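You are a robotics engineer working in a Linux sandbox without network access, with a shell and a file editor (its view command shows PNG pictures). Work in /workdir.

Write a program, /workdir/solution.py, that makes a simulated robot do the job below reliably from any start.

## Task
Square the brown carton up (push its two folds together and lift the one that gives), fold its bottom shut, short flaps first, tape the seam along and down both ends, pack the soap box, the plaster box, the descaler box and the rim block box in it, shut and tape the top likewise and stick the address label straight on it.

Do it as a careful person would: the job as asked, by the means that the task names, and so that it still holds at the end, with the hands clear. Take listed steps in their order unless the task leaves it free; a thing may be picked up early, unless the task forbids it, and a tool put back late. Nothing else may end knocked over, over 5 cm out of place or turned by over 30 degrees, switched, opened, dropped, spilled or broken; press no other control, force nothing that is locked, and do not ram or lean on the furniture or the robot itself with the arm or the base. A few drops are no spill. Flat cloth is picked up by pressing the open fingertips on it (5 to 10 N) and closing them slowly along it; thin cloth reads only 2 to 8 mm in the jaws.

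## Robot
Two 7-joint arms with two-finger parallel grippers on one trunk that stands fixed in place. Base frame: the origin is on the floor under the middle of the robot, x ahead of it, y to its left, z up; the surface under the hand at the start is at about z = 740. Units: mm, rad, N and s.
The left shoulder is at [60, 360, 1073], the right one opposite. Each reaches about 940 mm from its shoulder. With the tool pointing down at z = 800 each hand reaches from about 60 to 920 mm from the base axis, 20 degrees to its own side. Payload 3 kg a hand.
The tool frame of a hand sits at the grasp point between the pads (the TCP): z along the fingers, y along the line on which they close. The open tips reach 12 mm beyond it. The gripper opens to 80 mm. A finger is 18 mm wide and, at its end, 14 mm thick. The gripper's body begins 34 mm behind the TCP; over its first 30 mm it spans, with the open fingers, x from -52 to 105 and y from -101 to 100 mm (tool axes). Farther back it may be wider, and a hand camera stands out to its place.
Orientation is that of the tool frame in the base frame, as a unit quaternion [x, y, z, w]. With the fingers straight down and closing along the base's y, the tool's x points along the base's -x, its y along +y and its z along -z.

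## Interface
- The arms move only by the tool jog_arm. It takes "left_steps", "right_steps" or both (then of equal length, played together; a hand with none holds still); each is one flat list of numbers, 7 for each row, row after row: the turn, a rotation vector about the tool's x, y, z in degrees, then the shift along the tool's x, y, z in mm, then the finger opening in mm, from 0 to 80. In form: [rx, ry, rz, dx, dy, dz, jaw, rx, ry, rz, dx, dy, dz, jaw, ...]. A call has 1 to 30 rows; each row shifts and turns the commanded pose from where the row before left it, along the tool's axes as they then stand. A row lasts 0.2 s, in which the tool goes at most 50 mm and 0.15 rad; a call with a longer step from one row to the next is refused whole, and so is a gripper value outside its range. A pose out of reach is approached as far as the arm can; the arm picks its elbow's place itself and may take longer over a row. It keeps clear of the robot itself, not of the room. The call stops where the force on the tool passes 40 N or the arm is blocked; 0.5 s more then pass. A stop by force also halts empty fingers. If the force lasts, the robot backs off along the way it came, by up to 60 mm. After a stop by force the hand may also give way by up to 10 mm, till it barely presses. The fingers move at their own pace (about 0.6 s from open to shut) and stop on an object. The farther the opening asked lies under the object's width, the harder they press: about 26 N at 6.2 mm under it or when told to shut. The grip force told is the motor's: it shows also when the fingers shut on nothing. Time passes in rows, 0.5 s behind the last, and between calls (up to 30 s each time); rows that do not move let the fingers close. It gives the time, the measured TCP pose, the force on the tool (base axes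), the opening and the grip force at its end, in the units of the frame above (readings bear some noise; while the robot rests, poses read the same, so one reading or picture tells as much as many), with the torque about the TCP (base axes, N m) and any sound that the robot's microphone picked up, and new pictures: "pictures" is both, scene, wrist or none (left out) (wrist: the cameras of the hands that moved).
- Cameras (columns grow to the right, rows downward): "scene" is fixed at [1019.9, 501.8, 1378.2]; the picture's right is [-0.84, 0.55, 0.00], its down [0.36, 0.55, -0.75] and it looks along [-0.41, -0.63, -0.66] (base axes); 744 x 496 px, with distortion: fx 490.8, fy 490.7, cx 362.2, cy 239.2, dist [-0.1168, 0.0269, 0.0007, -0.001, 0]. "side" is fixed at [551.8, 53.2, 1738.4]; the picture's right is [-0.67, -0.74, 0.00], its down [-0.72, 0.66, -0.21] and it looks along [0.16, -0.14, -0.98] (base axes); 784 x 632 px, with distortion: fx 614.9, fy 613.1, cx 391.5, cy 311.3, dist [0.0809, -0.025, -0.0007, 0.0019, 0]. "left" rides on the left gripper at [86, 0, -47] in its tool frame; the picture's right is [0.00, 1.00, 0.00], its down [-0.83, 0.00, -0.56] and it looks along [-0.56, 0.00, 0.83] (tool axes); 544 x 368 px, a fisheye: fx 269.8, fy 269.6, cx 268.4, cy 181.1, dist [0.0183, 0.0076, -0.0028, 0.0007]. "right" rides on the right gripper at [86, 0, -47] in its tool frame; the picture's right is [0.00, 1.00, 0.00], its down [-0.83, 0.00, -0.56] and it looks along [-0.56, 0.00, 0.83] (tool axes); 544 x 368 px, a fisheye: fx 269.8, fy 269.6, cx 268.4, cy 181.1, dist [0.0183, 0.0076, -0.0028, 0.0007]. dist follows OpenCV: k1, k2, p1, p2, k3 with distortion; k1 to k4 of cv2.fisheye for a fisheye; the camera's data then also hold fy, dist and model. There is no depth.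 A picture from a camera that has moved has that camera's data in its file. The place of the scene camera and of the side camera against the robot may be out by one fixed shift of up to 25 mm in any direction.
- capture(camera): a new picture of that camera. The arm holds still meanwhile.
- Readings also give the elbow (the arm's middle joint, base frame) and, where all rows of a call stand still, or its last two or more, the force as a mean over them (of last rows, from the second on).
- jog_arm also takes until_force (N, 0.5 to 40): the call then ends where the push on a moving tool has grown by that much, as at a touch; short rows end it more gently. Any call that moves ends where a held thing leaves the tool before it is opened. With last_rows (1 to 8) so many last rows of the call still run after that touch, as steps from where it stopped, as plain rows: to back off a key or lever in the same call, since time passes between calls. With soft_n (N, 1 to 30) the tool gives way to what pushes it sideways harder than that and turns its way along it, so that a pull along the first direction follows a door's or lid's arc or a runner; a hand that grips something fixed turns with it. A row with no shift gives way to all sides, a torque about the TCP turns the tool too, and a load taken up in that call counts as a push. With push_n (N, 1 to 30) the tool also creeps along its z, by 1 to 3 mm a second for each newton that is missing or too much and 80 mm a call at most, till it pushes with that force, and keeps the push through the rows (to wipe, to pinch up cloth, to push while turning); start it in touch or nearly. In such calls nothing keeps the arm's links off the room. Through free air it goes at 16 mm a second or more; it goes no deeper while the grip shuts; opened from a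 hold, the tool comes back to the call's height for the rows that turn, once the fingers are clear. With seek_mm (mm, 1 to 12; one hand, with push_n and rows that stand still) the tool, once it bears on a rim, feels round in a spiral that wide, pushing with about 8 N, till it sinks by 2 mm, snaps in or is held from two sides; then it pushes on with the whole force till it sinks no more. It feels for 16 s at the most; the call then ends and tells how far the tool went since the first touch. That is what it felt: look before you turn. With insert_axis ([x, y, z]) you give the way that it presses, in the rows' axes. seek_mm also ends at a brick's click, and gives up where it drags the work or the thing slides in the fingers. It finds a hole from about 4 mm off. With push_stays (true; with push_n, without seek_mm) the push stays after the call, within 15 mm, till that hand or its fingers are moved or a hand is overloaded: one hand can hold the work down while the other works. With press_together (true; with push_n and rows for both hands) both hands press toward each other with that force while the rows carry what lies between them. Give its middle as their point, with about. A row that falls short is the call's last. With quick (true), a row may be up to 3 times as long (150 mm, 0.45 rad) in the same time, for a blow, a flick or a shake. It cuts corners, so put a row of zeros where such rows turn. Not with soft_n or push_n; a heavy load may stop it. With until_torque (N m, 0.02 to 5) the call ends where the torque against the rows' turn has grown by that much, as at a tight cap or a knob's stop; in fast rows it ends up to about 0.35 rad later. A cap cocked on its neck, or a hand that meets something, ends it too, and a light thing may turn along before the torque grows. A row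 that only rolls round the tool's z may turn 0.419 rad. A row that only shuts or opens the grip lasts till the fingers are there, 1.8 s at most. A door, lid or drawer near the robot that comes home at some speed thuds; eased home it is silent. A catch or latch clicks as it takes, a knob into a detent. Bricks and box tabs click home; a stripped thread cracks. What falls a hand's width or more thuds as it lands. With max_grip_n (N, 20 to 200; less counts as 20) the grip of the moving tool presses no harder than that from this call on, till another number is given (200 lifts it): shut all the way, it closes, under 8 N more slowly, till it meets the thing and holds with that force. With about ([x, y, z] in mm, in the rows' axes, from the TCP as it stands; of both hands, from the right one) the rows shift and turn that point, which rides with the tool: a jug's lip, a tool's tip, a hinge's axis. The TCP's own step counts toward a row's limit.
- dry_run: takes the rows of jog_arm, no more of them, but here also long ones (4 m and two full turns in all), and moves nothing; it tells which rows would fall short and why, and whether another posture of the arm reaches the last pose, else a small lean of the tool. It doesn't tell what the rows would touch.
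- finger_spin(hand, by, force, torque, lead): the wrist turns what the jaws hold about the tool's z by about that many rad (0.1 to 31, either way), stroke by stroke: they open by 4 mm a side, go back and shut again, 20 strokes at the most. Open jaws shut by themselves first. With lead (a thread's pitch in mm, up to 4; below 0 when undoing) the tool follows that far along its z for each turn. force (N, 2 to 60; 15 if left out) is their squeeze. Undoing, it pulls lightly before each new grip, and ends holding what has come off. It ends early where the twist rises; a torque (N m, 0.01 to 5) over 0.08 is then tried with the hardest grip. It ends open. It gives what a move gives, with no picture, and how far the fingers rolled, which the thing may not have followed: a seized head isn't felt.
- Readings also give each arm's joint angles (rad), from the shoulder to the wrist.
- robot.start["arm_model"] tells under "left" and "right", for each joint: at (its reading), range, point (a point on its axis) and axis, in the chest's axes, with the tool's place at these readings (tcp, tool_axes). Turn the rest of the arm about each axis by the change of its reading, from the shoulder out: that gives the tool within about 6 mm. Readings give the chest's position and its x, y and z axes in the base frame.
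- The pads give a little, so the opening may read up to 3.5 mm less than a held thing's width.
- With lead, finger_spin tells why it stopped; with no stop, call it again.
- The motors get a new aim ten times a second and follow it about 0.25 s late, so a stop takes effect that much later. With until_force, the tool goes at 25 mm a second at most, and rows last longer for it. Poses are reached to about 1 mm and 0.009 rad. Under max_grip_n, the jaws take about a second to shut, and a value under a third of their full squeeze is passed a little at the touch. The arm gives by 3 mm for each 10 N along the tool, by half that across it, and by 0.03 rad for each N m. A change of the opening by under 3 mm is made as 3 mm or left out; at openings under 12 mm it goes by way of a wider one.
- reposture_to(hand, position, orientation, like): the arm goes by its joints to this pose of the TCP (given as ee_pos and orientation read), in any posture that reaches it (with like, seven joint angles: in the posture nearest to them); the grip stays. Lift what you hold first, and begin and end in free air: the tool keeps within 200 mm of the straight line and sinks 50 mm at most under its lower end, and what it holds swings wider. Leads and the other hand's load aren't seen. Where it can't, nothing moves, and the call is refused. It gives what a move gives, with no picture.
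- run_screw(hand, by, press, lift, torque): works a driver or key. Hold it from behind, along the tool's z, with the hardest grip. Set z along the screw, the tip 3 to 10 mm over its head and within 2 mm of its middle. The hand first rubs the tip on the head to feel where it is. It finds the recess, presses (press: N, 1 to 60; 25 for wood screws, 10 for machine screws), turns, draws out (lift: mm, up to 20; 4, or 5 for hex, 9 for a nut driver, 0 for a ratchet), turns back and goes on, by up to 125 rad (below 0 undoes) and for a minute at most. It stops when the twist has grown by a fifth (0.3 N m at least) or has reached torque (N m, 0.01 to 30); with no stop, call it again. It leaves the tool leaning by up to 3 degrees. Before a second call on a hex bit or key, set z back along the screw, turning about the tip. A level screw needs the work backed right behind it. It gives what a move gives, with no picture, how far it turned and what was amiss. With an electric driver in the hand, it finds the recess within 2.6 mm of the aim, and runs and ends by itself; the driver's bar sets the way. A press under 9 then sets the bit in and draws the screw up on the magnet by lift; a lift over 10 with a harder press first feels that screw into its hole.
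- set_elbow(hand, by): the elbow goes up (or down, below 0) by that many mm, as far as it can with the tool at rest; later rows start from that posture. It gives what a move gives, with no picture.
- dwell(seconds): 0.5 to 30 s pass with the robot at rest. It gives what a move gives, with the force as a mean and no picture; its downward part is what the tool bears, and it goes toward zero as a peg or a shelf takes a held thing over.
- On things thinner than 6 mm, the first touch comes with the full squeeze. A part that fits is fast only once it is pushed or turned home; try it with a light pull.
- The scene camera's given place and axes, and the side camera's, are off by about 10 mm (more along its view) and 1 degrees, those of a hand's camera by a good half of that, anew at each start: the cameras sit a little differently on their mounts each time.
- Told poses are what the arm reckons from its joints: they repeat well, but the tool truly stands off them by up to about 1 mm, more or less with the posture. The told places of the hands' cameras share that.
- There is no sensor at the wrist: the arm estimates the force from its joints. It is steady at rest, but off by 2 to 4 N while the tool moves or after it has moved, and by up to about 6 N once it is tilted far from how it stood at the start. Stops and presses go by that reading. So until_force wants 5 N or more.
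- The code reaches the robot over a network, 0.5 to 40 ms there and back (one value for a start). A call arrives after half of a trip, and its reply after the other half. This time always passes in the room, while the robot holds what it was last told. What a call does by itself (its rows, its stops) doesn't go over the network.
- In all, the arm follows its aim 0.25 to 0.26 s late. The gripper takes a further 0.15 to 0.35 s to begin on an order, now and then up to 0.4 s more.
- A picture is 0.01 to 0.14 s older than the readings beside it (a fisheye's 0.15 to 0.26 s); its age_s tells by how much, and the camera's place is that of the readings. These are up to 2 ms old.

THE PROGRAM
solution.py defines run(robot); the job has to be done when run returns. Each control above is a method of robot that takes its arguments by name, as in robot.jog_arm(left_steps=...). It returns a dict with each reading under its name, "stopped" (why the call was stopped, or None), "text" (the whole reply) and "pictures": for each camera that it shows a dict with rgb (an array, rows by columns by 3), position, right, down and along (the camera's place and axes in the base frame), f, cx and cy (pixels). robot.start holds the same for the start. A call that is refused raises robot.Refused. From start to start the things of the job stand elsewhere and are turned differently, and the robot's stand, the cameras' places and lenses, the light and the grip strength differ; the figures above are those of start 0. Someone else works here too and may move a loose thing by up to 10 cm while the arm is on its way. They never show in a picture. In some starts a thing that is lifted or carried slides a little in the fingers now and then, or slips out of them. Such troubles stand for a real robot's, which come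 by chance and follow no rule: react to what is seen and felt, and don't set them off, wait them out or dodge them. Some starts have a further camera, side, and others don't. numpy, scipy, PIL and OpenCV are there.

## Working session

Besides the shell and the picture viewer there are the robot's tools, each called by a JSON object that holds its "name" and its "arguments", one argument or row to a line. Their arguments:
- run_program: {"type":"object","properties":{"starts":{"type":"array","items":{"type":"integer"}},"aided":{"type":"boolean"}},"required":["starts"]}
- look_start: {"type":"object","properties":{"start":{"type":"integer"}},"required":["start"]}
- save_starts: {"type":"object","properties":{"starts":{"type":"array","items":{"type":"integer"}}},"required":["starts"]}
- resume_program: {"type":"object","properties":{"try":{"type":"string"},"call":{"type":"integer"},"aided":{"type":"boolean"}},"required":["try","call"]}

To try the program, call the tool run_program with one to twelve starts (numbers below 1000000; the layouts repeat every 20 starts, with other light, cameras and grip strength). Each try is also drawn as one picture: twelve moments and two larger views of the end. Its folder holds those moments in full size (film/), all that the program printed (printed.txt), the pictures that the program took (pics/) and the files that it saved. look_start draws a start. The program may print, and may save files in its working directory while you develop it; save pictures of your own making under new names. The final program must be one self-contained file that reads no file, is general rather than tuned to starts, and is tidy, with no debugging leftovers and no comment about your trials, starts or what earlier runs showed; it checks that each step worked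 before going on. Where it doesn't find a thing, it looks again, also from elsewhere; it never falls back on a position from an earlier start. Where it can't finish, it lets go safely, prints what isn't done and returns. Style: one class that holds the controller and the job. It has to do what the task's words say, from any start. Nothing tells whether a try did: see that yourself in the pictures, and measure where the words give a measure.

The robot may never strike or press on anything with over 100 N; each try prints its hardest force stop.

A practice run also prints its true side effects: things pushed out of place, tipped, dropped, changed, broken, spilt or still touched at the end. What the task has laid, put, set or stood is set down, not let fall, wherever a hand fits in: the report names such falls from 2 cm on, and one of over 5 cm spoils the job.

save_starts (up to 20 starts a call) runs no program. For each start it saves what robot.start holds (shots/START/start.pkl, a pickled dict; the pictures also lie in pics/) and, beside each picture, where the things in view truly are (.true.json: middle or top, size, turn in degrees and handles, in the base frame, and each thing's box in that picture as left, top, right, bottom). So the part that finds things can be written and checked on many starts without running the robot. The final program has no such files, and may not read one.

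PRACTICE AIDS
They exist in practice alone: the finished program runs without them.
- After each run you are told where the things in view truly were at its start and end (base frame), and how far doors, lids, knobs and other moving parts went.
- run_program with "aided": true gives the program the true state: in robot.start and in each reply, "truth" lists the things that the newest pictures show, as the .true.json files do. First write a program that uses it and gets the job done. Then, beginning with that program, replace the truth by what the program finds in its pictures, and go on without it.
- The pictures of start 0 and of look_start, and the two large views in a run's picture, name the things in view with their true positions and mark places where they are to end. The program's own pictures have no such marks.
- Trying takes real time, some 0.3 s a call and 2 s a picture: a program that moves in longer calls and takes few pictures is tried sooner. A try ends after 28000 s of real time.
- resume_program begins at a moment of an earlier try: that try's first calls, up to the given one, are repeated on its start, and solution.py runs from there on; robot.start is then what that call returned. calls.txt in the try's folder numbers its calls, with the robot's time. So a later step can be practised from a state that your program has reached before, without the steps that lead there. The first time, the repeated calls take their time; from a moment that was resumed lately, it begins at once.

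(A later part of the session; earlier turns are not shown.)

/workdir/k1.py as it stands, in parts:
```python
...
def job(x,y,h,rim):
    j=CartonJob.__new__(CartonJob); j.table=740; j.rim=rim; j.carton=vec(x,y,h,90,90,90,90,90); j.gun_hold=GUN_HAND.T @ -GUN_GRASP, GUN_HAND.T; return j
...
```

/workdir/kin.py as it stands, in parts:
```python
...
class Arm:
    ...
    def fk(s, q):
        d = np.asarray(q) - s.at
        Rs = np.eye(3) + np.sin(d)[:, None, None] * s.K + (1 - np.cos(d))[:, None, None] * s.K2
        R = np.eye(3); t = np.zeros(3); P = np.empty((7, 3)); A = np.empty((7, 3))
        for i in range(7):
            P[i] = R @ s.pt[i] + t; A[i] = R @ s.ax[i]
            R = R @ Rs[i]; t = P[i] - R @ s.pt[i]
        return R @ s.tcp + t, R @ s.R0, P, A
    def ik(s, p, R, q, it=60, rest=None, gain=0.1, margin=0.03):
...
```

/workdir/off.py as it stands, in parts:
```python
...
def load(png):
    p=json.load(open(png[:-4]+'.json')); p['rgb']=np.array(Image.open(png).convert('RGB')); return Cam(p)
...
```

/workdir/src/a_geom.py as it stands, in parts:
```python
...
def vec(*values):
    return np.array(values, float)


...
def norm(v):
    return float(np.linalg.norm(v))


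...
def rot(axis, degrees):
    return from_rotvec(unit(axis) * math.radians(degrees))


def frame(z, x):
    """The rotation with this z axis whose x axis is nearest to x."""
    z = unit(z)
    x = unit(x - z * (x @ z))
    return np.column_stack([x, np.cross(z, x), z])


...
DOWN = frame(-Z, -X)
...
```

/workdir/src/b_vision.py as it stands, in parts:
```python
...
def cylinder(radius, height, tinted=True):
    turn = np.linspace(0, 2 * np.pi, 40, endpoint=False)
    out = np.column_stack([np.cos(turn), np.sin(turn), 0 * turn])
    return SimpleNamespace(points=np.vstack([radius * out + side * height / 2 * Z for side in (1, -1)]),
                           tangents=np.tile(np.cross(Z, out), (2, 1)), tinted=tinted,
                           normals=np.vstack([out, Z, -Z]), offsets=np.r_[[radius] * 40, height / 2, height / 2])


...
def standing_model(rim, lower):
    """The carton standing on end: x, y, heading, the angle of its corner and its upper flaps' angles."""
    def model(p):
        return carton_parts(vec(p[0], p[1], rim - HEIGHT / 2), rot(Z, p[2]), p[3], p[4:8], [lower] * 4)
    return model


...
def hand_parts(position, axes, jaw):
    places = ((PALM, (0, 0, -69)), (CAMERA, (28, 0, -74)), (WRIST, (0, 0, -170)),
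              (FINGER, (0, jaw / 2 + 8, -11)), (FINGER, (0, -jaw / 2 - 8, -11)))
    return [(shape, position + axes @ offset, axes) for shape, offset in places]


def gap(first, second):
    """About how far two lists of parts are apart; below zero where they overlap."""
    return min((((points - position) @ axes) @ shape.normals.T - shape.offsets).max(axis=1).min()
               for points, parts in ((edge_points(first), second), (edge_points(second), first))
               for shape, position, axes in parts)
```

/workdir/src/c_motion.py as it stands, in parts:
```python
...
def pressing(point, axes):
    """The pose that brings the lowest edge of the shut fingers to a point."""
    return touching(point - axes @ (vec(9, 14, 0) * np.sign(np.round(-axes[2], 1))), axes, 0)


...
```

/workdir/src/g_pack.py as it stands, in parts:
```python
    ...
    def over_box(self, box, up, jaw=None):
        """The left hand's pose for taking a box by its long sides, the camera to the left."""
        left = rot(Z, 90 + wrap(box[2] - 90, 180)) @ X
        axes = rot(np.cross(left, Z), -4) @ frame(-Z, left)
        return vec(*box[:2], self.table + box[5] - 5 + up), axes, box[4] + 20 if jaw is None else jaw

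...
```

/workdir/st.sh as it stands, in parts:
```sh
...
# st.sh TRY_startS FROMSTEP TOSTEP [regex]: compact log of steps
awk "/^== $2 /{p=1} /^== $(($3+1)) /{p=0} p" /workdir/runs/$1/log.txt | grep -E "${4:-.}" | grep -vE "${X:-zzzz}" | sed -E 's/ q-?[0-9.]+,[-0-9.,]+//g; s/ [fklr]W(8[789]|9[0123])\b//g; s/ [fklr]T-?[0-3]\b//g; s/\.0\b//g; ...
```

```bash
cd /workdir && cat > x3.py <<'E'
from k1 import *
A=ARM['left']; SH=vec(60,360,1073)
def wrist(position, axes):
    flange = position - 207 * axes[:, 2]
    link = frame(axes[:, 2], flange - SH)
    return flange - 88 * link[:, 0], link
def fore(position, axes, r=56, lo=-55, hi=130):
    W,link=wrist(position,axes); return [(cylinder(r,hi-lo), W+(hi+lo)/2*link[:,1], link@rot(X,90))]
for name,tcp,lean,q,cart in (('201',(834,-3,845),25,[0.5,1.1,-0.0,1.0,-0.3,0.6,-0.9],(641.3,-120.7,-21.8,91.3,-0.1,-0.0,10.7,0.2)),
   ('201b',(834,-2,839),25,[0.5,1.2,-0.0,1.0,-0.3,0.6,-0.9],(641.3,-120.7,-21.8,91.3,-0.1,-0.0,10.7,0.2)),
   ('203',(800,-2,800),15,[0.4,1.2,0.0,1.0,-0.2,0.8,-1.0],(643,-132,-20,93,-3,0,0,-1)),('203',(800,-2,851),15,[0.4,1.1,0.0,1.0,-0.2,0.8,-1.0],(643,-132,-20,93,-3,0,0,-1))):
    R=rot(Y,-lean)@frame(-Z,Y); qq,e=A.ik(vec(*tcp),R,q); c,S,P,Ax=A.fk(qq)
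    W,link=wrist(vec(*tcp),R)
    parts=standing_model(843,90)(vec(*cart))
    print(name,qq,round(e,1),'W',P[5],W,'ax',Ax[5],link[:,1],'dist',norm(W-SH),'gap',gap(fore(vec(*tcp),R),parts),gap(hand_parts(vec(*tcp),R,0),parts))
E
python3 x3.py; grep -E "FIT.*(locate|review)" runs/096_start201/log.txt | sed -n 12,30p | cut -c1-120; python3 -c "
import pickle
s=pickle.load(open('/workdir/runs/096_start201/states.pkl','rb'))[9][2]; print(s['rim'],s['carton'],s['label'])"
```

```text
201 [ 0.47  1.16 -0.01  0.94 -0.29  0.67 -0.91] 0.0 W [ 683.34   50.84 1003.21] [ 678.12   42.27 1000.71] ax [0.55 0.79 0.26] [-0.47 -0.86 -0.22] dist 698.7537716294829 gap -5.129772515012434 17.03735322825581
201b [ 0.47  1.17 -0.01  0.94 -0.29  0.66 -0.91] 0.0 W [683.41  51.94 997.24] [678.15  43.32 994.73] ax [0.55 0.79 0.26] [-0.47 -0.86 -0.22] dist 698.9461956359194 gap -11.227528226786475 17.16426402466415
203 [ 0.46  1.17  0.02  0.97 -0.2   0.77 -0.98] 0.0 W [675.83  47.15 981.09] [672.32  41.11 980.09] ax [0.54 0.83 0.14] [-0.47 -0.87 -0.13] dist 696.6063288846753 gap -16.69970765833221 14.425171570391306
203 [ 0.46  1.07  0.03  1.02 -0.2   0.82 -0.99] 0.0 W [ 675.44   46.54 1031.98] [ 671.97   40.45 1031.  ] ax [0.53 0.83 0.14] [-0.47 -0.88 -0.12] dist 691.6500484969276 gap 32.06479696820816 12.886080925425794
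  FIT40 locate:835 brown 636.0,-142.4,-19.1,91.2,-0.4,1.1,3.1,-1.1 q0.88 from 634,-144,-19,91,1,0,3,1 TR fB90 kB90 fT1 k
  FIT41 locate:835 brown 637.0,-137.1,-19.3,91.8,-4.4,0.2,4.1,-1.1 q0.78 from 636,-142,-19,91,-0,1,3,-1 TR kB90 rB90 fT-
  FIT46 locate:835 brown 639.4,-129.7,-19.7,91.9,-4.2,0.2,2.1,-1.2 q0.76 from 637,-137,-19,92,-4,0,4,-1 TR kB90 rB90 fT-
  FIT58 locate:835 brown 640.0,-129.8,-19.6,91.4,-2.2,0.9,0.9,-0.9 q0.88 from 639,-130,-20,92,-4,0,2,-1 TR fB90 kB90 fT-
  FIT59 locate:835 brown 639.8,-124.0,-20.6,91.9,-4.6,-0.1,0.5,-0.9 q0.79 from 640,-130,-20,91,-2,1,1,-1 TR kB90 rB90 fT
  FIT72 locate:835 brown 640.4,-124.3,-20.5,91.7,-3.0,0.7,1.1,-0.9 q0.89 from 640,-124,-21,92,-5,-0,0,-1 TR fB90 kB90 fT
  FIT73 locate:835 brown 641.5,-119.3,-21.6,91.9,-4.0,0.4,1.8,-0.9 q0.77 from 640,-124,-21,92,-3,1,1,-1 TR kB90 rB90 fT-
  FIT86 locate:835 brown 641.3,-120.7,-21.8,91.3,-0.1,-0.0,10.7,0.2 q0.87 from 641,-121,-22,91,0,-0,11,0 TR fB90 kB90 lB
  FIT98 locate:835 brown 639.8,-125.9,-20.5,91.2,0.1,0.2,11.0,0.9 q0.86 from 640,-126,-21,91,0,0,10,1 TR fB90 kB90 lB90 
  FIT110 locate:835 brown 639.9,-125.6,-20.5,91.3,-0.1,-0.2,10.5,0.9 q0.86 from 640,-126,-21,91,0,-0,10,1 TR fB90 kB90 l
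  FIT122 locate:835 brown 639.0,-129.4,-19.3,90.6,0.8,0.7,12.8,0.7 q0.88 from 639,-129,-19,91,0,1,11,1 TR fB90 kB90 lB90
  FIT132 locate:835 brown 634.6,-143.1,-17.2,90.4,-0.5,1.0,20.3,-0.5 q0.86 from 639,-129,-19,91,1,1,13,1 TR fB90 kB90 fT
  FIT133 locate:835 brown 630.0,-138.6,-16.6,91.7,-3.5,-0.0,25.0,-1.0 q0.78 from 635,-143,-17,90,-1,1,20,-1 TR kB90 rB90
  FIT140 locate:835 brown 685.0,-161.4,-18.7,92.1,-0.4,-1.2,-1.1,1.6 q0.88 from 685,-161,-19,92,0,-1,0,2 TR fB90 kB90 lB
  FIT146 locate:835 brown 677.8,-180.7,-18.8,92.3,0.9,-2.0,-1.7,0.6 q0.88 from 678,-181,-19,92,-0,-2,-2,1 TR fB90 kB90 l
  FIT147 locate:835 brown 677.0,-181.5,-18.1,91.4,-1.1,-1.0,-5.9,1.6 q0.76 from 678,-181,-19,92,1,-2,-2,1 TR fB90 kB90 f
  FIT148 locate:835 brown 677.3,-178.9,-18.9,92.6,-3.4,1.8,-3.5,0.3 q0.78 from 677,-182,-18,91,-1,-1,-6,2 TR lB90 rB90 f
  FIT149 locate:835 brown 675.5,-180.2,-18.4,92.7,-1.7,61.3,-4.5,66.0 q0.88 from 677,-179,-19,93,-3,62,-4,62 TR lB90 rB9
  FIT150 locate:835 brown 676.5,-179.4,-18.6,92.0,-4.7,71.1,-0.6,68.7 q0.88 from 676,-180,-18,93,-2,61,-4,66 TR fB90 kB9
842.0 [ 6.41509456e+02 -1.19295619e+02 -2.15855716e+01  9.18511297e+01
 -4.03873283e+00  4.37828387e-01  1.76438496e+00 -8.58597391e-01] [916.55294014 104.74395958 -13.20385269]
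```

```bash
cd /workdir && awk '/^== 7 /{p=1} /^== 9 /{p=0} p' runs/096_start201/log.txt | grep -vE "find_level|look_round" | sed -E 's/ q-?[0-9.]+,[-0-9.,]+//g; s/ TR .*fw=/ fw=/; s/ TR .*//; s/ from [-0-9,]+//' | cut -c1-200
```

```text
== 7 pack the descaler box
[204] 443s put_in:1402 |r 560,-400,1040 F0,0,-0 w80 fw=664,-50,792/-19/90 c=638.0,-132.5
  NOTE room descaler box 10.3
[209] 454s take_box:1352 |l 684,30,836 F0,0,-0 w68 fw=664,-50,792/-19/90 c=638.0,-132.5
[210] 455s take_box:1354 |l 683,30,835 F1,2,-0 w68 fw=664,-50,792/-19/90
  FIT57 take_box:1354 blue 681.8,30.5,93.2 q0.93 descaler box=682,33,757/-87.0 
[211] 456s take_box:1358 |l 681,31,798 F2,0,-0 w68 fw=664,-50,792/-19/90
[212] 458s take_box:1359 |l 682,31,768 F0,-1,0 w68 fw=664,-50,792/-19/90
[213] 460s shut:605 |l 682,31,768 F0,-1,0 w53 fw=664,-50,792/-19/90
[214] 462s shut:606 |l 682,31,768 F0,-0,0 w48 fw=664,-50,792/-19/90
[215] 464s take_box:1364 |l 682,31,983 F1,0,-2 w48 fw=664,-50,792/-19/90
[216] 466s put_in:1411 |l 630,-154,984 F1,-0,-2 w48 fw=664,-50,792/-19/90 c=638.0,-132.5
[217] 467s put_in:1412 |r 560,-400,1040 F-0,1,-1 w80 fw=664,-50,792/-19/90 c=638.0,-132.5
  FIT58 locate:835 brown 640.0,-129.8,-19.6,91.4,-2.2,0.9,0.9,-0.9 q0.88 fw=664,-50,792/-19/90 c=638.0,-132.5
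[218] 469s put_in:1413 |l 631,-156,890 F0,-0,-1 w48 fw=664,-50,792/-19/90 c=638.0,-132.5
[219] 471s lower:1392 |l 630,-156,795 F2,-1,-1 w48 fw=666,-45,792/-20/90 c=638.5,-127.5
[220] 473s lower:1393 |l 631,-156,774 F1,-0,-1 w48 fw=667,-45,792/-20/90 c=639.0,-127.0
[221] 475s put_in:1415 |l 631,-156,773 F0,0,0 w62 fw=667,-45,792/-20/90 c=639.0,-127.0
[222] 478s put_in:1417 |l 631,-155,975 F0,-0,-0 w62 fw=667,-45,792/-20/90 c=639.0,-127.0
[223] 479s see_inside:1375 |l 631,-155,975 F-1,-0,-1 w80 |r 560,-400,1040 F0,-0,-1 w80 fw=667,-45,792/-20/90 c=639.0,-127.0
[224] 479s see_inside:1376 |l 631,-155,975 F-0,-0,-1 w80 |r 560,-400,1040 F0,-0,-1 w80 fw=667,-45,792/-20/90 c=639.0,-127.0
  FIT59 locate:835 brown 639.8,-124.0,-20.6,91.9,-4.6,-0.1,0.5,-0.9 q0.79 fw=667,-45,792/-20/90 c=639.0,-127.0
  FIT60 see_inside:1381 blue 630.0,-154.7,70.0 q0.69 descaler box=631,-153,761/-110.0 
  NOTE packed descaler box 1.7,-32.2 0.7
== done; resume step 8 at call 224
== 8 pack the plaster box
[225] 481s put_in:1402 |r 560,-400,1040 F0,-0,-1 w80 fw=667,-45,792/-20/90 c=639.0,-127.0
  NOTE room plaster box -11.7
[230] 492s stroke:622 |l 794,160,847 F0,-1,-1 w0 fw=667,-45,792/-20/90 c=639.0,-127.0
[231] 495s stroke:624 |l 792,160,791 F-1,-0,-0 w0 fw=667,-45,792/-20/90 c=639.0,-127.0
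[232] 498s stroke:626 STOP:stopped in row 8 (left hand): the force on the tool changed by as much as was asked; the commanded pose now li |l 792,160,781 F-0,-1,-0 w0 fw=667,-45,792/-20/90 c=639.0,-127
[233] 500s stroke:628 |l 765,182,781 F-0,-1,2 w0 fw=667,-45,792/-20/90 c=639.0,-127.0
[234] 501s stroke:629 |l 764,182,1000 F-0,0,-0 w0 fw=667,-45,792/-20/90 c=639.0,-127.0
  NOTE room plaster box 17.4
[239] 512s take_box:1352 |l 752,184,825 F0,0,-1 w72 fw=667,-45,792/-20/90 c=639.0,-127.0
[240] 513s take_box:1354 |l 752,185,826 F0,0,-0 w72 fw=667,-45,792/-20/90 c=639.0,-127.0
  FIT71 take_box:1354 green 752.1,183.6,74.2 q0.93 plaster box=752,186,753/-106.0 
[241] 514s take_box:1358 |l 752,184,791 F1,0,-0 w72 fw=667,-45,792/-20/90 c=639.0,-127.0
[242] 516s take_box:1359 |l 752,184,761 F1,-0,0 w72 fw=667,-45,792/-20/90 c=639.0,-127.0
[243] 518s shut:605 |l 752,184,761 F1,0,0 w58 fw=667,-45,792/-20/90 c=639.0,-127.0
[244] 520s shut:606 |l 752,184,760 F1,-0,0 w51 fw=667,-45,792/-20/90 c=639.0,-127.0
[245] 522s take_box:1364 |l 752,184,975 F1,-0,-1 w51 fw=667,-45,792/-20/90 c=639.0,-127.0
[246] 526s put_in:1411 |l 630,-149,986 F1,0,-1 w51 fw=667,-45,792/-20/90 c=639.0,-127.0
[247] 526s put_in:1412 |r 560,-400,1040 F-1,-0,-0 w80 fw=667,-45,792/-20/90 c=639.0,-127.0
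  FIT72 locate:835 brown 640.4,-124.3,-20.5,91.7,-3.0,0.7,1.1,-0.9 q0.89 fw=667,-45,792/-20/90 c=639.0,-127.0
[248] 529s put_in:1413 |l 631,-150,892 F1,1,-0 w51 fw=667,-45,792/-20/90 c=639.0,-127.0
[249] 530s lower:1392 |l 631,-150,821 F1,-1,-0 w51 fw=668,-41,792/-21/90 c=639.5,-123.5
[250] 532s lower:1393 |l 631,-150,800 F0,-1,-0 w51 fw=669,-40,792/-21/90 c=640.5,-122.0
[251] 534s put_in:1415 |l 632,-150,800 F0,-1,-0 w66 fw=669,-40,792/-21/90 c=640.5,-122.0
[252] 537s put_in:1417 |l 631,-149,976 F0,0,-2 w66 fw=669,-40,792/-21/90 c=640.5,-122.0
[253] 538s see_inside:1375 |l 631,-149,976 F-1,0,-1 w80 |r 560,-400,1040 F-0,-1,-0 w80 fw=669,-40,792/-21/90 c=640.5,-122.0
[254] 538s see_inside:1376 |l 631,-149,976 F-1,0,-1 w80 |r 560,-400,1040 F-0,-1,-0 w80 fw=669,-40,792/-21/90 c=640.5,-122.0
  FIT73 locate:835 brown 641.5,-119.3,-21.6,91.9,-4.0,0.4,1.8,-0.9 q0.77 fw=669,-40,792/-21/90 c=640.5,-122.0
  FIT74 see_inside:1381 green 632.3,-149.8,69.3 q0.66 plaster box=633,-149,791/-110.0 
  NOTE packed plaster box 2.7,-31.8 0.7
== done; resume step 9 at call 254
```

```bash
cd /workdir && cat > x3.py <<'E'
from k1 import *
A=ARM['left']; SH=vec(60,360,1073)
def wrist(position, axes):
    flange = position - 207 * axes[:, 2]
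    link = frame(axes[:, 2], flange - SH)
    return flange - 88 * link[:, 0], link
def fore(position, axes, r=56, lo=-55, hi=130):
    W,link=wrist(position,axes); return [(cylinder(r,hi-lo), W+(hi+lo)/2*link[:,1], link@rot(X,90))]
SHP=((56,-55,130),(50,-45,105),(50,-45,115),(46,-45,120))
j=job(641,-120,-21,842)
def show(name,tcp,R,cart):
    parts=standing_model(842,90)(vec(*cart)); W,_=wrist(vec(*tcp),R)
    print(name,'dist %.0f'%norm(W-SH),[round(gap(fore(vec(*tcp),R,*s),parts)) for s in SHP], round(gap(hand_parts(vec(*tcp),R,0),parts)))
c1=(641.3,-120.7,-21.8,91.3,-0.1,-0.0,2,0.2); c3=(643,-132,-20,93,-3,0,0,-1)
for z in (845,839): show('201 contact',(834,-3,z),rot(Y,-25)@frame(-Z,Y),c1)
for z in (851,820,800): show('203',(800,-2,z),rot(Y,-15)@frame(-Z,Y),c3)
for b,c in (((682,31,93,80,48,34),(640,-130,-19.6,91.4,-2,1,1,-1)),((712,63,111,85,54,30),(635,-158,-14,92,0,0,0,0)),((619,26,79,80,48,34),(640,-130,-19.6,91.4,-2,1,1,-1)),((666,27,90,80,48,34),(640,-130,-19.6,91.4,-2,1,1,-1)),((728,57,91,85,54,30),c1),((725,38,120,85,54,30),c1),((704,48,86,85,54,30),c1)):
    p=j.over_box(vec(*b),0); show('take %s'%(b,),p[0],p[1],c)
print()
for box,c in (((816,4),c1),((785,3),c1)):
  for turn,tn in ((frame(-Z,Y),'Y'),(DOWN,'D')):
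    for lean in (10,15,25):
      for yaw in (0,-25,-50,-75):
        p=pressing(vec(*box,770),rot(Z,yaw)@rot(Y,-lean)@turn); show(f'{box} {tn} lean {lean} yaw {yaw}',p[0],p[1],c)
E
python3 x3.py
```

```text
201 contact dist 699 [-3, 3, 3, 7] 16
201 contact dist 699 [-9, -3, -3, 1] 16
203 dist 692 [33, 40, 39, 42] 13
203 dist 694 [4, 9, 10, 14] 16
203 dist 697 [-16, -10, -10, -6] 15
take (682, 31, 93, 80, 48, 34) dist 617 [-5, 1, 1, 5] 12
take (712, 63, 111, 85, 54, 30) dist 627 [30, 52, 43, 40] 48
take (619, 26, 79, 80, 48, 34) dist 567 [17, 22, 23, 26] -1
take (666, 27, 90, 80, 48, 34) dist 605 [-2, 4, 4, 8] 8
take (728, 57, 91, 85, 54, 30) dist 648 [-6, 18, 8, 4] 35
take (725, 38, 120, 85, 54, 30) dist 648 [-13, -1, -7, -3] -4
take (704, 48, 86, 85, 54, 30) dist 631 [-7, 3, -1, 3] 29

(816, 4) Y lean 10 yaw 0 dist 733 [-17, -8, -11, -7] 21
(816, 4) Y lean 10 yaw -25 dist 732 [-11, -4, -5, -1] 38
(816, 4) Y lean 10 yaw -50 dist 733 [-1, 5, 5, 9] 28
(816, 4) Y lean 10 yaw -75 dist 739 [10, 16, 16, 20] 17
(816, 4) Y lean 15 yaw 0 dist 719 [-30, -13, -22, -20] 17
(816, 4) Y lean 15 yaw -25 dist 716 [-22, -4, -13, -12] 38
(816, 4) Y lean 15 yaw -50 dist 719 [-5, 5, 1, 5] 28
(816, 4) Y lean 15 yaw -75 dist 729 [14, 17, 19, 24] 17
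(816, 4) Y lean 25 yaw 0 dist 695 [-45, -23, -32, -35] 13
(816, 4) Y lean 25 yaw -25 dist 690 [-27, -3, -12, -17] 39
(816, 4) Y lean 25 yaw -50 dist 695 [-12, 11, 1, -2] 28
(816, 4) Y lean 25 yaw -75 dist 711 [23, 29, 22, 28] 17
(816, 4) D lean 10 yaw 0 dist 729 [-18, -9, -12, -8] -7
(816, 4) D lean 10 yaw -25 dist 727 [-12, -3, -6, -2] -9
(816, 4) D lean 10 yaw -50 dist 729 [-2, 4, 4, 8] -6
(816, 4) D lean 10 yaw -75 dist 736 [10, 15, 16, 20] 7
(816, 4) D lean 15 yaw 0 dist 715 [-32, -15, -23, -22] -12
(816, 4) D lean 15 yaw -25 dist 711 [-23, -3, -13, -13] -9
(816, 4) D lean 15 yaw -50 dist 715 [-6, 6, 0, 4] -4
(816, 4) D lean 15 yaw -75 dist 726 [13, 17, 18, 23] 10
(816, 4) D lean 25 yaw 0 dist 691 [-47, -24, -33, -37] -17
(816, 4) D lean 25 yaw -25 dist 685 [-26, -2, -12, -16] -9
(816, 4) D lean 25 yaw -50 dist 691 [-10, 13, 3, -1] -1
(816, 4) D lean 25 yaw -75 dist 709 [21, 29, 25, 26] 16
(785, 3) Y lean 10 yaw 0 dist 706 [-17, -11, -11, -7] 11
(785, 3) Y lean 10 yaw -25 dist 704 [-12, -6, -6, -2] 26
(785, 3) Y lean 10 yaw -50 dist 706 [-3, 3, 3, 7] 16
(785, 3) Y lean 10 yaw -75 dist 711 [8, 14, 14, 18] -7
(785, 3) Y lean 15 yaw 0 dist 692 [-29, -22, -23, -19] 8
(785, 3) Y lean 15 yaw -25 dist 689 [-22, -13, -16, -12] 26
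(785, 3) Y lean 15 yaw -50 dist 692 [-7, -1, -1, 3] 19
(785, 3) Y lean 15 yaw -75 dist 701 [11, 16, 17, 21] -7
(785, 3) Y lean 25 yaw 0 dist 668 [-54, -32, -41, -44] 4
(785, 3) Y lean 25 yaw -25 dist 663 [-36, -13, -22, -26] 26
(785, 3) Y lean 25 yaw -50 dist 667 [-17, 0, -7, -7] 19
(785, 3) Y lean 25 yaw -75 dist 683 [18, 19, 22, 27] -2
(785, 3) D lean 10 yaw 0 dist 702 [-17, -11, -11, -7] -21
(785, 3) D lean 10 yaw -25 dist 700 [-12, -6, -6, -2] -21
(785, 3) D lean 10 yaw -50 dist 702 [-3, 3, 3, 7] -16
(785, 3) D lean 10 yaw -75 dist 708 [8, 14, 14, 18] -2
(785, 3) D lean 15 yaw 0 dist 688 [-31, -23, -25, -21] -22
(785, 3) D lean 15 yaw -25 dist 684 [-24, -13, -18, -14] -21
(785, 3) D lean 15 yaw -50 dist 688 [-8, -2, -2, 2] -14
(785, 3) D lean 15 yaw -75 dist 698 [10, 15, 16, 20] -1
(785, 3) D lean 25 yaw 0 dist 665 [-50, -33, -42, -40] -25
(785, 3) D lean 25 yaw -25 dist 659 [-36, -13, -22, -26] -20
(785, 3) D lean 25 yaw -50 dist 664 [-19, 2, -5, -9] -9
(785, 3) D lean 25 yaw -75 dist 681 [17, 22, 20, 26] 7
```

```bash
cd /workdir && for s in 200 201 202 204 205 206 207 208 209; do echo "## $s"; cat runs/095_start$s/printed.txt; tail -1 runs/095_start$s/calls.txt; done; grep -v "jog_arm$" runs/095_start200/calls.txt | head -20; ls runs/095_start200/pics | tr '\n' ' ' | head -c 3000; echo; grep -h -A1 "put_in:14[01][0-9] |r" runs/09[16]*/log.txt | grep FIT | grep -oE "q0\.[0-9]+" | sort | uniq -c | tr '\n' ' '
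```

```text
## 200
Trouble: stopped in row 4 (left hand): the held thing left the tool; the commanded pose is now the measured one
The job is done.
457 984.3 s jog_arm
## 201
Trouble: the fingers meet something on their way down
Trouble: a pose was out of reach
The job is done.
486 1030.9 s jog_arm
## 202
The job is done.
426 925.7 s jog_arm
## 204
The job is done.
417 902.2 s jog_arm
## 205
The job is done.
429 923.9 s jog_arm
## 206
Trouble: stopped in row 20 (left hand): the force on the tool passed its limit at 48 N (the readings are from after the stop); the commanded pose is now the measured one
Trouble: stopped in row 20 (left hand): the force on the tool passed its limit at 52 N (the readings are from after the stop); the commanded pose is now the measured one
The job is done.
451 980.1 s jog_arm
## 207
The job is done.
424 913.9 s jog_arm
## 208
The job is done.
437 951.8 s jog_arm
## 209
Trouble: the label is not flat and straight
Not done: stick the label on, put the tape gun back
438 937.5 s jog_arm
84 177.5 s reposture_to
85 178.8 s reposture_to
309 647.4 s reposture_to
420 908.0 s reposture_to
000_left.json 000_left.png 000_right.json 000_right.png 000_scene.json 000_scene.png 000_side.json 000_side.png 003_left.json 003_left.png 003_right.json 003_right.png 006_left.json 006_left.png 006_right.json 006_right.png 008_left.json 008_left.png 008_right.json 008_right.png 011_left.json 011_left.png 011_right.json 011_right.png 013_left.json 013_left.png 013_right.json 013_right.png 016_left.json 016_left.png 016_right.json 016_right.png 019_right.json 019_right.png 022_right.json 022_right.png 027_left.json 027_left.png 027_right.json 027_right.png 036_right.json 036_right.png 038_right.json 038_right.png 042_left.json 042_left.png 042_right.json 042_right.png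 051_left.json 051_left.png 051_right.json 051_right.png 069_left.json 069_left.png 069_right.json 069_right.png 072_left.json 072_left.png 072_right.json 072_right.png 077_left.json 077_left.png 077_right.json 077_right.png 081_left.json 081_left.png 081_right.json 081_right.png 085_left.json 085_left.png 085_right.json 085_right.png 097_left.json 097_left.png 097_right.json 097_right.png 112_left.json 112_left.png 112_right.json 112_right.png 116_right.json 116_right.png 118_right.json 118_right.png 120_right.json 120_right.png 131_left.json 131_left.png 133_left.json 133_left.png 139_left.json 139_left.png 190_left.json 190_left.png 193_right.json 193_right.png 212_left.json 212_left.png 212_right.json 212_right.png 217_left.json 217_left.png 219_left.json 219_left.png 221_left.json 221_left.png 228_right.json 228_right.png 236_left.json 236_left.png 236_right.json 236_right.png 243_left.json 243_left.png 243_right.json 243_right.png 246_left.json 246_left.png 248_left.json 248_left.png 250_left.json 250_left.png 259_right.json 259_right.png 266_left.json 266_left.png 266_right.json 266_right.png 269_left.json 269_left.png 271_left.json 271_left.png 279_left.json 279_left.png 281_left.json 281_left.png 283_left.json 283_left.png 295_left.json 295_left.png 295_right.json 295_right.png 299_left.json 299_left.png 301_left.json 301_left.png 304_left.json 304_left.png 311_right.json 311_right.png 318_left.json 318_left.png 318_right.json 318_right.png 322_left.json 322_left.png 324_left.json 324_left.png 331_left.json 331_left.png 333_left.json 333_left.png 335_left.json 335_left.png 343_right.json 343_right.png 350_left.json 350_left.png 350_right.json 350_right.png 359_left.json 359_left.png 359_right.json 359_right.png 371_left.json 371_left.png 371_right.json 371_right.png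 374_left.json 374_left.png 374_right.json 374_right.png 376_left.json 376_left.png 376_right.json 376_right.png 380_left.json 380_left.png 380_right.json 380_right.png 384_left.json 384_left.png 384_right.json 384_right.png 387_left.json 387_left.png 387_right.json 387_right.png 396_left.json 396_left.png 396_right.json 396_right.png 407_left.json 407_left.png 407_right.json 407_right.png 410_right.json 410_right.png 412_right.json 412_right.png 414_right.json 414_right.png 424_left.json 424_left.png 426_left.json
      1 q0.59       1 q0.77       2 q0.79       6 q0.80       6 q0.81       4 q0.82       2 q0.83       6 q0.84       4 q0.85       1 q0.86       2 q0.87       4 q0.88       1 q0.89       1 q0.90 
```

```bash
cd /workdir && cat > seq.py <<'E'
import sys,json,glob,os,re
d='/workdir/runs/'+sys.argv[1]; a,b=int(sys.argv[2]),int(sys.argv[3])
T={int(l.split()[0]):float(l.split()[1]) for l in open(d+'/calls.txt')}
P={}
for f in glob.glob(d+'/pics/*.json'):
    n,c=os.path.basename(f)[:-5].split('_'); j=json.load(open(f))
    if 'position' in j: P.setdefault(int(n),[]).append(c[0]+str([round(x) for x in j['position']]).replace(' ',''))
print(' '.join(f"{n}:{T[n]-T.get(n-1,0):.1f}"+(''.join(P.get(n-OFF,[])) if (OFF:=int(os.environ.get('OFF',0)))>=0 else '') for n in range(a,b+1) if n in T))
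E
python3 seq.py 095_start206 1 451 | fold -w 200; echo; python3 seq.py 095_start200 210 355 | fold -w 200
```

```text
1:1.4 2:0.9 3:0.7l[474,122,1049]r[475,-400,1049] 4:2.1 5:0.7 6:2.4l[592,327,1036]r[614,-134,1036] 7:0.7 8:2.3l[647,131,1093]r[647,-400,1094] 9:0.7 10:2.3 11:0.7r[592,-630,1029]l[585,-45,1028] 12:1.8 1
3:0.7r[564,-400,913]l[543,100,913] 14:3.0 15:1.3 16:0.7r[547,-468,1004]l[526,148,1003] 17:1.8 18:0.7 19:2.7 20:4.2r[588,-290,1106] 21:0.8 22:0.7r[604,-123,1074] 23:1.8 24:1.1 25:2.9 26:2.1 27:3.1 28:1
.3r[632,-574,876]l[687,12,862] 29:0.8 30:1.7 31:0.7 32:1.9 33:4.4 34:0.7 35:2.0 36:2.3 37:1.1r[588,-290,1107] 38:1.3 39:3.1r[602,-122,1075] 40:0.7 41:6.4 42:3.7 43:1.9r[662,-564,864]l[660,54,847] 44:5
.7 45:2.6 46:1.1 47:4.7 48:1.7 49:1.1 50:1.1 51:1.3l[660,44,794]r[662,-541,870] 52:3.3 53:0.7 54:3.7 55:0.7 56:1.8 57:4.5 58:3.5 59:0.7 60:3.2 61:5.7 62:0.7 63:2.0 64:3.7 65:0.7 66:1.5 67:1.3 68:1.3 6
9:1.1 70:3.7l[665,106,1095]r[594,-365,1134] 71:5.0 72:4.1 73:5.1l[507,-57,1095]r[825,-282,1096] 74:0.7 75:1.0 76:1.3 77:1.1 78:3.7l[515,-63,1096]r[816,-278,1095] 79:4.2 80:3.2 81:1.7 82:3.7r[699,-125,
1196]l[654,132,1000] 83:1.6 84:1.3 85:1.7 86:0.7r[693,-132,1022]l[654,132,1000] 87:6.9 88:1.1 89:0.7 90:1.9 91:0.7 92:3.2 93:0.7 94:1.8 95:1.5 96:2.0 97:2.5 98:2.6l[659,108,1037]r[499,-252,1132] 99:7.
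3 100:1.3 101:2.1 102:0.7 103:1.5 104:0.8 105:6.1 106:0.9 107:0.7 108:0.7 109:0.7 110:1.6 111:2.3 112:1.6 113:1.7l[499,60,1175]r[500,-391,1176] 114:2.5 115:1.8 116:1.9 117:1.9r[529,-454,1073] 118:4.2 
119:3.5r[589,-586,1053] 120:0.9 121:4.5r[651,-625,866] 122:1.5 123:4.3 124:2.5 125:1.0 126:6.5 127:2.7 128:3.1 129:0.7 130:2.3 131:0.9 132:2.7l[489,-112,1082] 133:0.9 134:3.1l[528,-127,1095] 135:0.9 1
36:3.5 137:0.7 138:4.0 139:2.1 140:1.9l[527,-128,966] 141:2.5 142:2.3 143:0.9 144:3.3 145:6.5 146:2.5 147:1.9 148:1.5 149:1.7 150:3.9 151:1.7 152:0.7 153:2.5 154:4.0 155:0.7 156:1.9 157:2.5 158:5.1 15
9:1.0 160:1.7 161:4.3 162:1.3 163:1.5 164:3.2 165:1.7 166:4.4 167:1.3 168:1.6 169:1.5 170:4.7 171:1.9 172:0.7 173:7.0 174:1.9 175:1.9 176:1.4 177:1.6 178:0.7 179:2.7 180:0.7 181:1.2 182:1.7 183:1.5 18
4:1.9 185:2.3 186:3.5 187:0.7 188:2.2 189:1.7l[453,-85,1050] 190:2.1 191:1.7 192:3.0 193:1.1r[800,-403,1074] 194:0.7 195:3.2 196:1.7 197:3.3 198:2.5 199:1.1 200:0.7 201:1.0 202:3.5 203:0.7 204:1.8 205
:0.7 206:5.5 207:2.7 208:1.1 209:0.7 210:3.7 211:1.9 212:0.7l[498,62,1090]r[500,-391,1090] 213:5.3 214:1.9 215:1.2 216:0.7l[619,111,1057] 217:1.6 218:0.7l[623,257,1057] 219:5.2 220:2.9l[631,285,874] 2
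21:1.1 222:0.7 223:3.7 224:1.9 225:0.8 226:5.2 227:1.9 228:1.8r[500,-460,1089] 229:1.5 230:1.5 231:0.7 232:3.3 233:0.7 234:1.1 235:1.7 236:1.5l[653,-83,1017]r[500,-460,1089] 237:2.0 238:2.2 239:2.4 24
0:0.7 241:2.2 242:1.9l[657,-78,1017]r[500,-460,1089] 243:2.1 244:1.7 245:2.9l[620,110,1058] 246:1.1 247:0.7l[625,257,1058] 248:1.0 249:3.3 250:0.7 251:1.5 252:0.8 253:3.6 254:2.9 255:2.3r[500,-392,109
0]l[499,61,1091] 256:5.7 257:1.7 258:2.4 259:0.7l[619,111,1057] 260:1.6 261:0.7l[625,257,1057] 262:3.2 263:0.7 264:1.2 265:1.7 266:1.5 267:1.9 268:2.3 269:3.9l[499,61,1092]r[499,-391,1090] 270:0.7 271
:2.2 272:1.6 273:2.0l[619,111,1057] 274:1.8 275:2.7l[624,257,1058] 276:0.9 277:0.7 278:1.0l[615,112,876] 279:3.3 280:0.7 281:1.5 282:0.7 283:3.1 284:0.7 285:1.2r[499,-460,1088] 286:1.7 287:1.5 288:1.9
 289:2.3 290:2.3 291:0.7 292:2.3r[499,-460,1088]l[649,-88,1019] 293:1.1 294:2.1 295:1.7 296:2.3l[620,110,1058] 297:0.9 298:0.7l[625,257,1058] 299:2.0 300:7.4 301:4.5 302:2.9 303:2.4 304:3.6 305:2.0l[6
18,113,1056] 306:0.8 307:6.2l[623,259,1056] 308:0.9 309:4.6l[723,313,867] 310:1.3 311:1.7 312:1.7 313:1.3 314:2.1 315:3.9 316:1.9 317:0.7r[499,-460,1088] 318:6.1 319:2.7 320:0.6 321:3.8 322:0.7 323:1.
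8 324:4.8r[499,-460,1088]l[647,-83,1017] 325:3.5 326:0.7 327:3.5l[618,110,1057] 328:5.8 329:0.7 330:2.1l[624,256,1056] 331:3.9 332:0.7l[709,135,871] 333:1.3 334:1.3 335:1.3 336:1.1 337:3.8 338:5.0 339
:4.1r[499,-460,1088] 340:5.1 341:0.8 342:1.1 343:1.3 344:1.1 345:3.7 346:4.2l[650,-79,1018]r[499,-460,1088] 347:3.1 348:1.7 349:3.9 350:2.7 351:0.7 352:5.7 353:1.1 354:0.7 355:1.9l[498,61,1090]r[500,-
390,1090] 356:0.7 357:2.4 358:0.7 359:1.8 360:1.5 361:1.9 362:3.3 363:3.3 364:6.5 365:1.1 366:2.1 367:0.7r[500,-392,1090]l[499,61,1090] 368:1.6 369:0.7 370:5.8r[589,-374,1049]l[648,101,1010] 371:0.9 3
72:0.7l[502,-63,1010]r[821,-293,1011] 373:0.7 374:0.8 375:0.7 376:1.6l[513,-60,1012]r[807,-286,1011] 377:2.2 378:0.9 379:1.9 380:1.7l[653,129,917]r[700,-127,1112] 381:1.9 382:2.4 383:4.5r[698,-134,938
]l[653,129,917] 384:3.7 385:0.9 386:4.5 387:1.5 388:4.4 389:2.7 390:1.0 391:6.5 392:2.7l[652,109,953]r[502,-255,1048] 393:3.1 394:0.7 395:2.3 396:0.9 397:2.7 398:0.9 399:3.1 400:0.9 401:3.5 402:2.1 40
3:2.0r[499,-390,1091]l[500,62,1091] 404:2.3 405:2.3 406:0.9r[528,-454,1073] 407:4.0 408:6.7r[588,-585,1054] 409:3.1 410:1.9r[655,-631,867] 411:1.5 412:1.7 413:3.8 414:1.8 415:1.9 416:0.7 417:2.0 418:3
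.9 419:0.7 420:2.1l[489,-117,998] 421:2.5 422:1.4l[529,-130,1010] 423:0.7 424:1.6 425:0.7 426:3.2 427:0.8 428:2.9l[528,-129,882] 429:2.5 430:5.6 431:1.9 432:0.8 433:4.7 434:5.7 435:1.3 436:4.5 437:0.9
 438:0.7 439:2.2 440:2.1 441:1.3 442:1.1 443:2.1 444:1.1 445:1.3 446:2.1 447:1.2 448:0.9 449:1.4 450:0.6 451:3.6

210:1.1 211:1.7 212:2.0l[500,61,1090]r[500,-390,1090] 213:0.8 214:1.9 215:2.3 216:2.2 217:0.7l[620,111,1057] 218:2.2 219:1.9l[625,257,1057] 220:2.1 221:1.7l[639,294,874] 222:2.9 223:1.1 224:0.8 225:1.
0 226:3.5 227:0.7 228:1.5r[500,-460,1088] 229:0.7 230:4.4 231:2.9 232:2.1 233:2.7 234:1.7 235:3.1 236:0.8l[653,-85,1018]r[500,-461,1088] 237:1.5 238:0.7 239:3.8 240:0.7 241:1.4 242:1.7 243:1.7r[500,-4
61,1088]l[656,-83,1019] 244:2.1 245:1.6 246:3.3l[620,111,1058] 247:1.1 248:0.7l[624,257,1058] 249:3.8 250:2.0l[638,113,878] 251:0.7 252:6.3 253:1.9 254:1.1 255:0.7 256:1.5 257:0.7 258:3.9 259:0.7r[500
,-461,1088] 260:1.2 261:1.7 262:1.7 263:1.9 264:2.4 265:4.2 266:0.7l[664,-81,1018]r[500,-461,1088] 267:2.3 268:1.5 269:2.1l[620,110,1058] 270:1.7 271:2.7l[625,256,1058] 272:1.1 273:0.7 274:1.0 275:3.5
 276:0.7 277:1.5 278:0.8 279:4.0l[622,110,1058] 280:2.9 281:2.2l[626,256,1057] 282:2.1 283:1.8l[852,327,867] 284:3.1 285:0.7 286:1.5 287:0.7 288:3.2 289:0.7 290:1.2 291:1.7 292:1.9 293:2.1 294:2.5 295
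:2.6r[500,-391,1090]l[500,62,1090] 296:0.7 297:2.2 298:1.1 299:2.2l[620,110,1057] 300:1.7 301:2.3l[626,257,1057] 302:1.1 303:0.7 304:2.0l[855,326,869] 305:8.1 306:3.5 307:2.9 308:3.2 309:3.9 310:2.0 3
11:0.7r[499,-461,1088] 312:6.2 313:0.7 314:4.6 315:1.4 316:1.7 317:1.7 318:1.3l[666,-78,1018]r[499,-461,1088] 319:2.1 320:3.8 321:2.0 322:0.7l[620,110,1058] 323:6.3 324:2.6l[625,256,1058] 325:0.7 326:
3.5 327:0.7 328:1.8 329:4.5 330:3.5 331:0.7l[620,110,1057] 332:3.0 333:5.8l[624,257,1056] 334:0.7 335:2.0l[700,170,872] 336:3.7 337:0.7 338:1.3 339:1.3 340:1.4 341:1.1 342:3.7 343:4.9r[499,-462,1088] 
344:4.1 345:5.1 346:0.7 347:1.0 348:1.3 349:1.1 350:3.7r[499,-462,1088]l[665,-77,1018] 351:4.2 352:3.1 353:2.5 354:3.8 355:1.9
```

```bash
cd /workdir && cat runs/095_start206/pics/247_left.json; echo; sed -n 195,240p runs/095_start206/calls.txt | awk '{printf "%s:%.1f ", $1, $2-p; p=$2}'; echo; ls runs/096_start206/pics | grep png | tr '\n' ' ' | sed 's/.png//g' | cut -c 700-1700; echo; awk '/^== 7 /{p=1} /^== 8 /{p=0} p' runs/096_start206/log.txt | grep -vE "find_level" | sed -E 's/ TR .*fw=/ fw=/; s/ TR .*//; s/ from [-0-9,]+//' | cut -c1-170 | head -24; awk '/^== 7 /{p=1} /^== 8 /{p=0} p' runs/091_start106/log.txt | grep -E "stroke|NOTE room|purple|blue" | sed -E 's/ TR .*fw=/ fw=/; s/ TR .*//; s/ from [-0-9,]+//' | cut -c1-170 | head -14
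```

```text
{"position": [624.8, 256.7, 1058.1], "right": [0.572, 0.8202, -0.0018], "down": [0.7234, -0.5036, 0.4724], "along": [0.3866, -0.2715, -0.8814], "f": 269.8, "cx": 268.4, "cy": 181.1, "fy": 269.6, "dist": [0.0183, 0.0076, -0.0028, 0.0007], "model": "fisheye", "age_s": 0.218}
195:426.9 196:1.7 197:3.3 198:2.5 199:1.1 200:0.7 201:1.0 202:3.5 203:0.7 204:1.8 205:0.7 206:5.5 207:2.7 208:1.1 209:0.7 210:3.7 211:1.9 212:0.7 213:5.3 214:1.9 215:1.2 216:0.7 217:1.6 218:0.7 219:5.2 220:2.9 221:1.1 222:0.7 223:3.7 224:1.9 225:0.8 226:5.2 227:1.9 228:1.8 229:1.5 230:1.5 231:0.7 232:3.3 233:0.7 234:1.1 235:1.7 236:1.5 237:2.0 238:2.2 239:2.4 240:0.7 
 313_left 315_left 317_left 325_right 332_left 332_right 341_left 341_right 352_left 352_right 356_left 356_right 358_left 358_right 362_left 362_right 365_left 365_right 368_left 368_right 378_left 378_right 389_left 389_right 392_right 394_right 396_right 406_left 408_left 413_left 457_left 460_right 464_left 466_left 469_left 474_left 480_left 493_left 495_scene 

== 7 pack the descaler box
[204] 446s put_in:1402 |r 560,-400,1040 F-1,1,-0 w80 q-0.3,-0.1,0.2,2.3,0.0,1.0,-0.9 fw=669,-55,792/-18/90 c=645.5,-138.5
[205] 450s look_round:1278 |l 699,110,1001 F0,0,1 w80 q0.2,0.6,0.2,1.4,-0.1,1.2,0.4 fw=669,-55,792/-18/90 c=645.5,-138.5
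[206] 450s look_round:1279 |l 700,110,1001 F1,0,1 w80 q0.2,0.6,0.2,1.4,-0.1,1.2,0.4 fw=669,-55,792/-18/90 c=645.5,-138.5
[207] 452s look_round:1278 |l 689,210,1001 F3,1,1 w80 q0.1,0.4,0.2,1.7,-0.1,1.2,-0.3 fw=669,-55,792/-18/90 c=645.5,-138.5
[208] 453s look_round:1279 |l 690,210,1001 F2,1,1 w80 q0.1,0.4,0.2,1.7,-0.1,1.2,-0.3 fw=669,-55,792/-18/90 c=645.5,-138.5
  NOTE room descaler box -1.6
[209] 459s stroke:622 |l 619,12,858 F3,-1,-0 w0 q0.3,0.6,0.2,2.0,-0.7,0.1,-0.9 fw=663,-59,792/-16/90 c=642.5,-140.5
[210] 462s stroke:624 |l 620,13,800 F3,-0,0 w0 q0.4,0.7,0.1,2.0,-0.8,0.1,-0.8 fw=663,-59,792/-16/90
[211] 464s stroke:626 STOP:stopped in row 8 (left hand): the force on the tool changed by as much as was asked; the commanded pose now li |l 620,14,790 F2,0,1 w0 q0.4,0.7
[212] 469s stroke:628 |l 638,120,790 F2,-4,4 w0 q0.2,0.7,0.1,2.1,-0.9,-0.0,-0.9 fw=663,-59,792/-16/90 c=642.5,-143.0
[213] 471s stroke:629 |l 637,121,1008 F2,0,-2 w0 q-0.4,0.2,0.8,2.2,-0.3,0.4,-1.4 fw=663,-59,792/-16/90 c=642.5,-143.0
[214] 474s look_round:1278 |l 698,108,999 F-0,-0,-0 w80 q0.1,0.6,0.4,1.4,-0.2,1.2,0.5 fw=663,-59,792/-16/90 c=642.5,-143.0
[215] 475s look_round:1279 |l 699,109,998 F0,-1,0 w80 q0.1,0.6,0.4,1.4,-0.2,1.2,0.5 fw=663,-59,792/-16/90 c=642.5,-143.0
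[216] 476s look_round:1278 |l 689,209,999 F2,2,0 w80 q-0.1,0.5,0.4,1.7,-0.2,1.2,-0.2 fw=663,-59,792/-16/90 c=642.5,-143.0
[217] 477s look_round:1279 |l 689,209,999 F2,2,0 w80 q-0.1,0.5,0.4,1.7,-0.2,1.2,-0.2 fw=663,-59,792/-16/90 c=642.5,-143.0
  NOTE room descaler box 25.7
[218] 481s take_box:1352 |l 630,127,833 F3,-0,2 w68 q-0.1,0.6,0.5,2.0,-0.4,0.6,-1.0 fw=663,-59,792/-16/90 c=642.5,-143.0
[219] 482s take_box:1354 |l 630,128,833 F2,0,1 w68 q-0.2,0.6,0.5,2.0,-0.4,0.6,-1.0 fw=663,-59,792/-16/90 c=642.5,-143.0
  FIT57 take_box:1354 blue 630.4,128.7,88.6 q0.93 descaler box=631,130,757/-92.0 
[220] 483s take_box:1358 |l 630,129,798 F2,-1,1 w68 q-0.1,0.7,0.5,2.0,-0.4,0.6,-1.0 fw=663,-59,792/-16/90 c=642.5,-143.0
[221] 485s take_box:1359 |l 630,129,768 F4,-1,2 w68 q-0.1,0.8,0.5,1.9,-0.5,0.5,-0.9 fw=663,-59,792/-16/90 c=642.5,-143.0
[222] 487s shut:605 |l 630,129,768 F3,-0,2 w54 q-0.1,0.8,0.5,1.9,-0.5,0.5,-0.9 fw=663,-59,792/-16/90 c=642.5,-143.0
[223] 489s shut:606 |l 630,129,768 F3,-0,2 w47 q-0.1,0.8,0.5,1.9,-0.5,0.5,-0.9 fw=663,-59,792/-16/90 c=642.5,-143.0
  FIT49 find_level:1266 blue 643.3,83.6,87.1 q0.94 descaler box=642,84,757/-93.0 
  FIT51 find_level:1266 purple 704.5,47.7,85.7 q0.84 soap box=704,48,755/-94.0 
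  NOTE room descaler box -12.7
[217] 467s stroke:626 |l 653,77,857 F0,0,0 w0 q0.3,0.5,0.1,2.0,-0.9,0.3,-0.4 fw=670,-57,792/-18/90 c=646.0,-140.5
[218] 470s stroke:628 |l 652,77,801 F-1,0,2 w0 q0.4,0.7,-0.0,2.0,-1.0,0.2,-0.3 fw=670,-57,792/-18/90
[219] 472s stroke:630 STOP:stopped in row 9 (left hand): the force on the tool changed by as much as was asked; the commanded pose now li |l 652,78,790 F0,0,2 w0 q0.4,0.7
[220] 475s stroke:632 |l 643,126,790 F0,-1,4 w0 q0.4,0.6,-0.1,2.0,-1.1,0.1,-0.2 fw=670,-57,792/-18/90 c=646.0,-140.5
[221] 476s stroke:633 |l 643,126,1009 F-0,0,1 w0 q0.1,0.2,0.3,2.2,-0.5,0.5,-0.8 fw=670,-57,792/-18/90 c=646.0,-140.5
  FIT53 find_level:1266 blue 633.3,131.4,87.1 q0.93 descaler box=632,132,757/-93.0 
  FIT55 find_level:1266 purple 704.2,47.7,85.7 q0.75 soap box=704,48,755/-94.0 
  NOTE room descaler box 25.9
  FIT57 take_box:1356 blue 633.0,130.9,87.0 q0.93 descaler box=632,132,757/-93.0 
  FIT60 see_inside:1382 blue 637.4,-164.6,71.3 q0.74 descaler box=637,-164,761/-108.0 
```

```bash
cd /workdir && tail -2 runs/096_start206/calls.txt; tail -3 runs/096_start206/log.txt | cut -c1-100; ls runs/096_start206/pics | grep png | tr '\n' ' ' | sed 's/.png//g' | cut -c 1-900; echo; grep -E "^\[" runs/096_start206/log.txt | head -60 | cut -d'|' -f1 | tr '\n' ' '
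```

```text
437 962.8 s jog_arm
438 962.8 s capture
== done; resume step 16 at call 437
== 16 put the tape gun back
== done; resume step 17 at call 437
000_left 000_right 000_scene 000_side 003_left 003_right 006_left 006_right 008_left 008_right 011_left 011_right 013_left 013_right 016_left 016_right 020_right 022_right 027_left 027_right 037_right 039_right 043_left 043_right 053_left 053_right 071_left 071_right 074_left 074_right 079_left 079_right 083_left 083_right 087_left 087_right 099_left 099_right 114_left 114_right 119_right 121_right 123_right 134_left 136_left 142_left 192_left 196_right 215_left 215_right 219_left 221_left 223_left 231_right 239_left 239_right 245_left 245_right 248_left 251_left 258_left 261_left 263_left 270_right 278_left 278_right 281_left 283_left 291_left 293_left 295_left 302_right 310_left 310_right 313_left 315_left 317_left 325_right 332_left 332_right 341_left 341_right 352_left 352_right 356_left 356_right 358_left 358_right 362_left 362_right 365_left 365_right 368_left 368_right 378_left 37

[1] 1s rest:634  [2] 2s survey:662  [3] 3s survey:663  [4] 5s survey:662  [5] 6s survey:663  [6] 8s survey:662  [7] 9s survey:663  [8] 11s survey:662  [9] 12s survey:663  [10] 14s survey:662  [11] 15s survey:663  [12] 17s survey:662  [13] 18s survey:663  [14] 21s rest:634  [15] 22s find_flat:677  [16] 23s find_flat:678  [17] 24s find_flat:677  [18] 25s find_flat:678  [19] 27s rest:634  [20] 31s bring_flat:715  [21] 32s bring_flat:716  [22] 32s confirm_flat:691  [23] 34s bring_flat:719  [24] 35s bring_flat:720  [25] 38s bring_flat:721  [26] 40s bring_flat:723  [27] 43s rest:634  [28] 45s find_flat:677  [29] 45s find_flat:678  [30] 47s find_flat:677  [31] 48s find_flat:678  [32] 51s rest:634  [33] 55s square_up:753  [34] 56s confirm_flat:691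  [35] 58s square_up:756  [36] 60s square_up:758  [37] 61s square_up:758  [38] 62s square_up:762  [39] 64s square_up:764  [40] 67s square_up:765  [41] 67s square_up:767  [42] 74s square_up:777  [43] 77s square_up:779  [44] 79s square_up:792  [45] 85s square_up:793  [46] 87s square_up:795  [47] 88s square_up:797  [48] 93s square_up:811  [49] 95s square_up:814  [50] 96s square_up:817  [51] 97s square_up:819  [52] 98s square_up:820  [53] 102s fold_short_flaps:894  [54] 103s fold_short_flaps:896  [55] 107s fold_short_flaps:898  [56] 108s fold_short_flaps:900  [57] 110s fold_short_flaps:901  [58] 114s fold_short_flaps:902  [59] 118s fold_short_flaps:904  [60] 118s fold_short_flaps:907  
```

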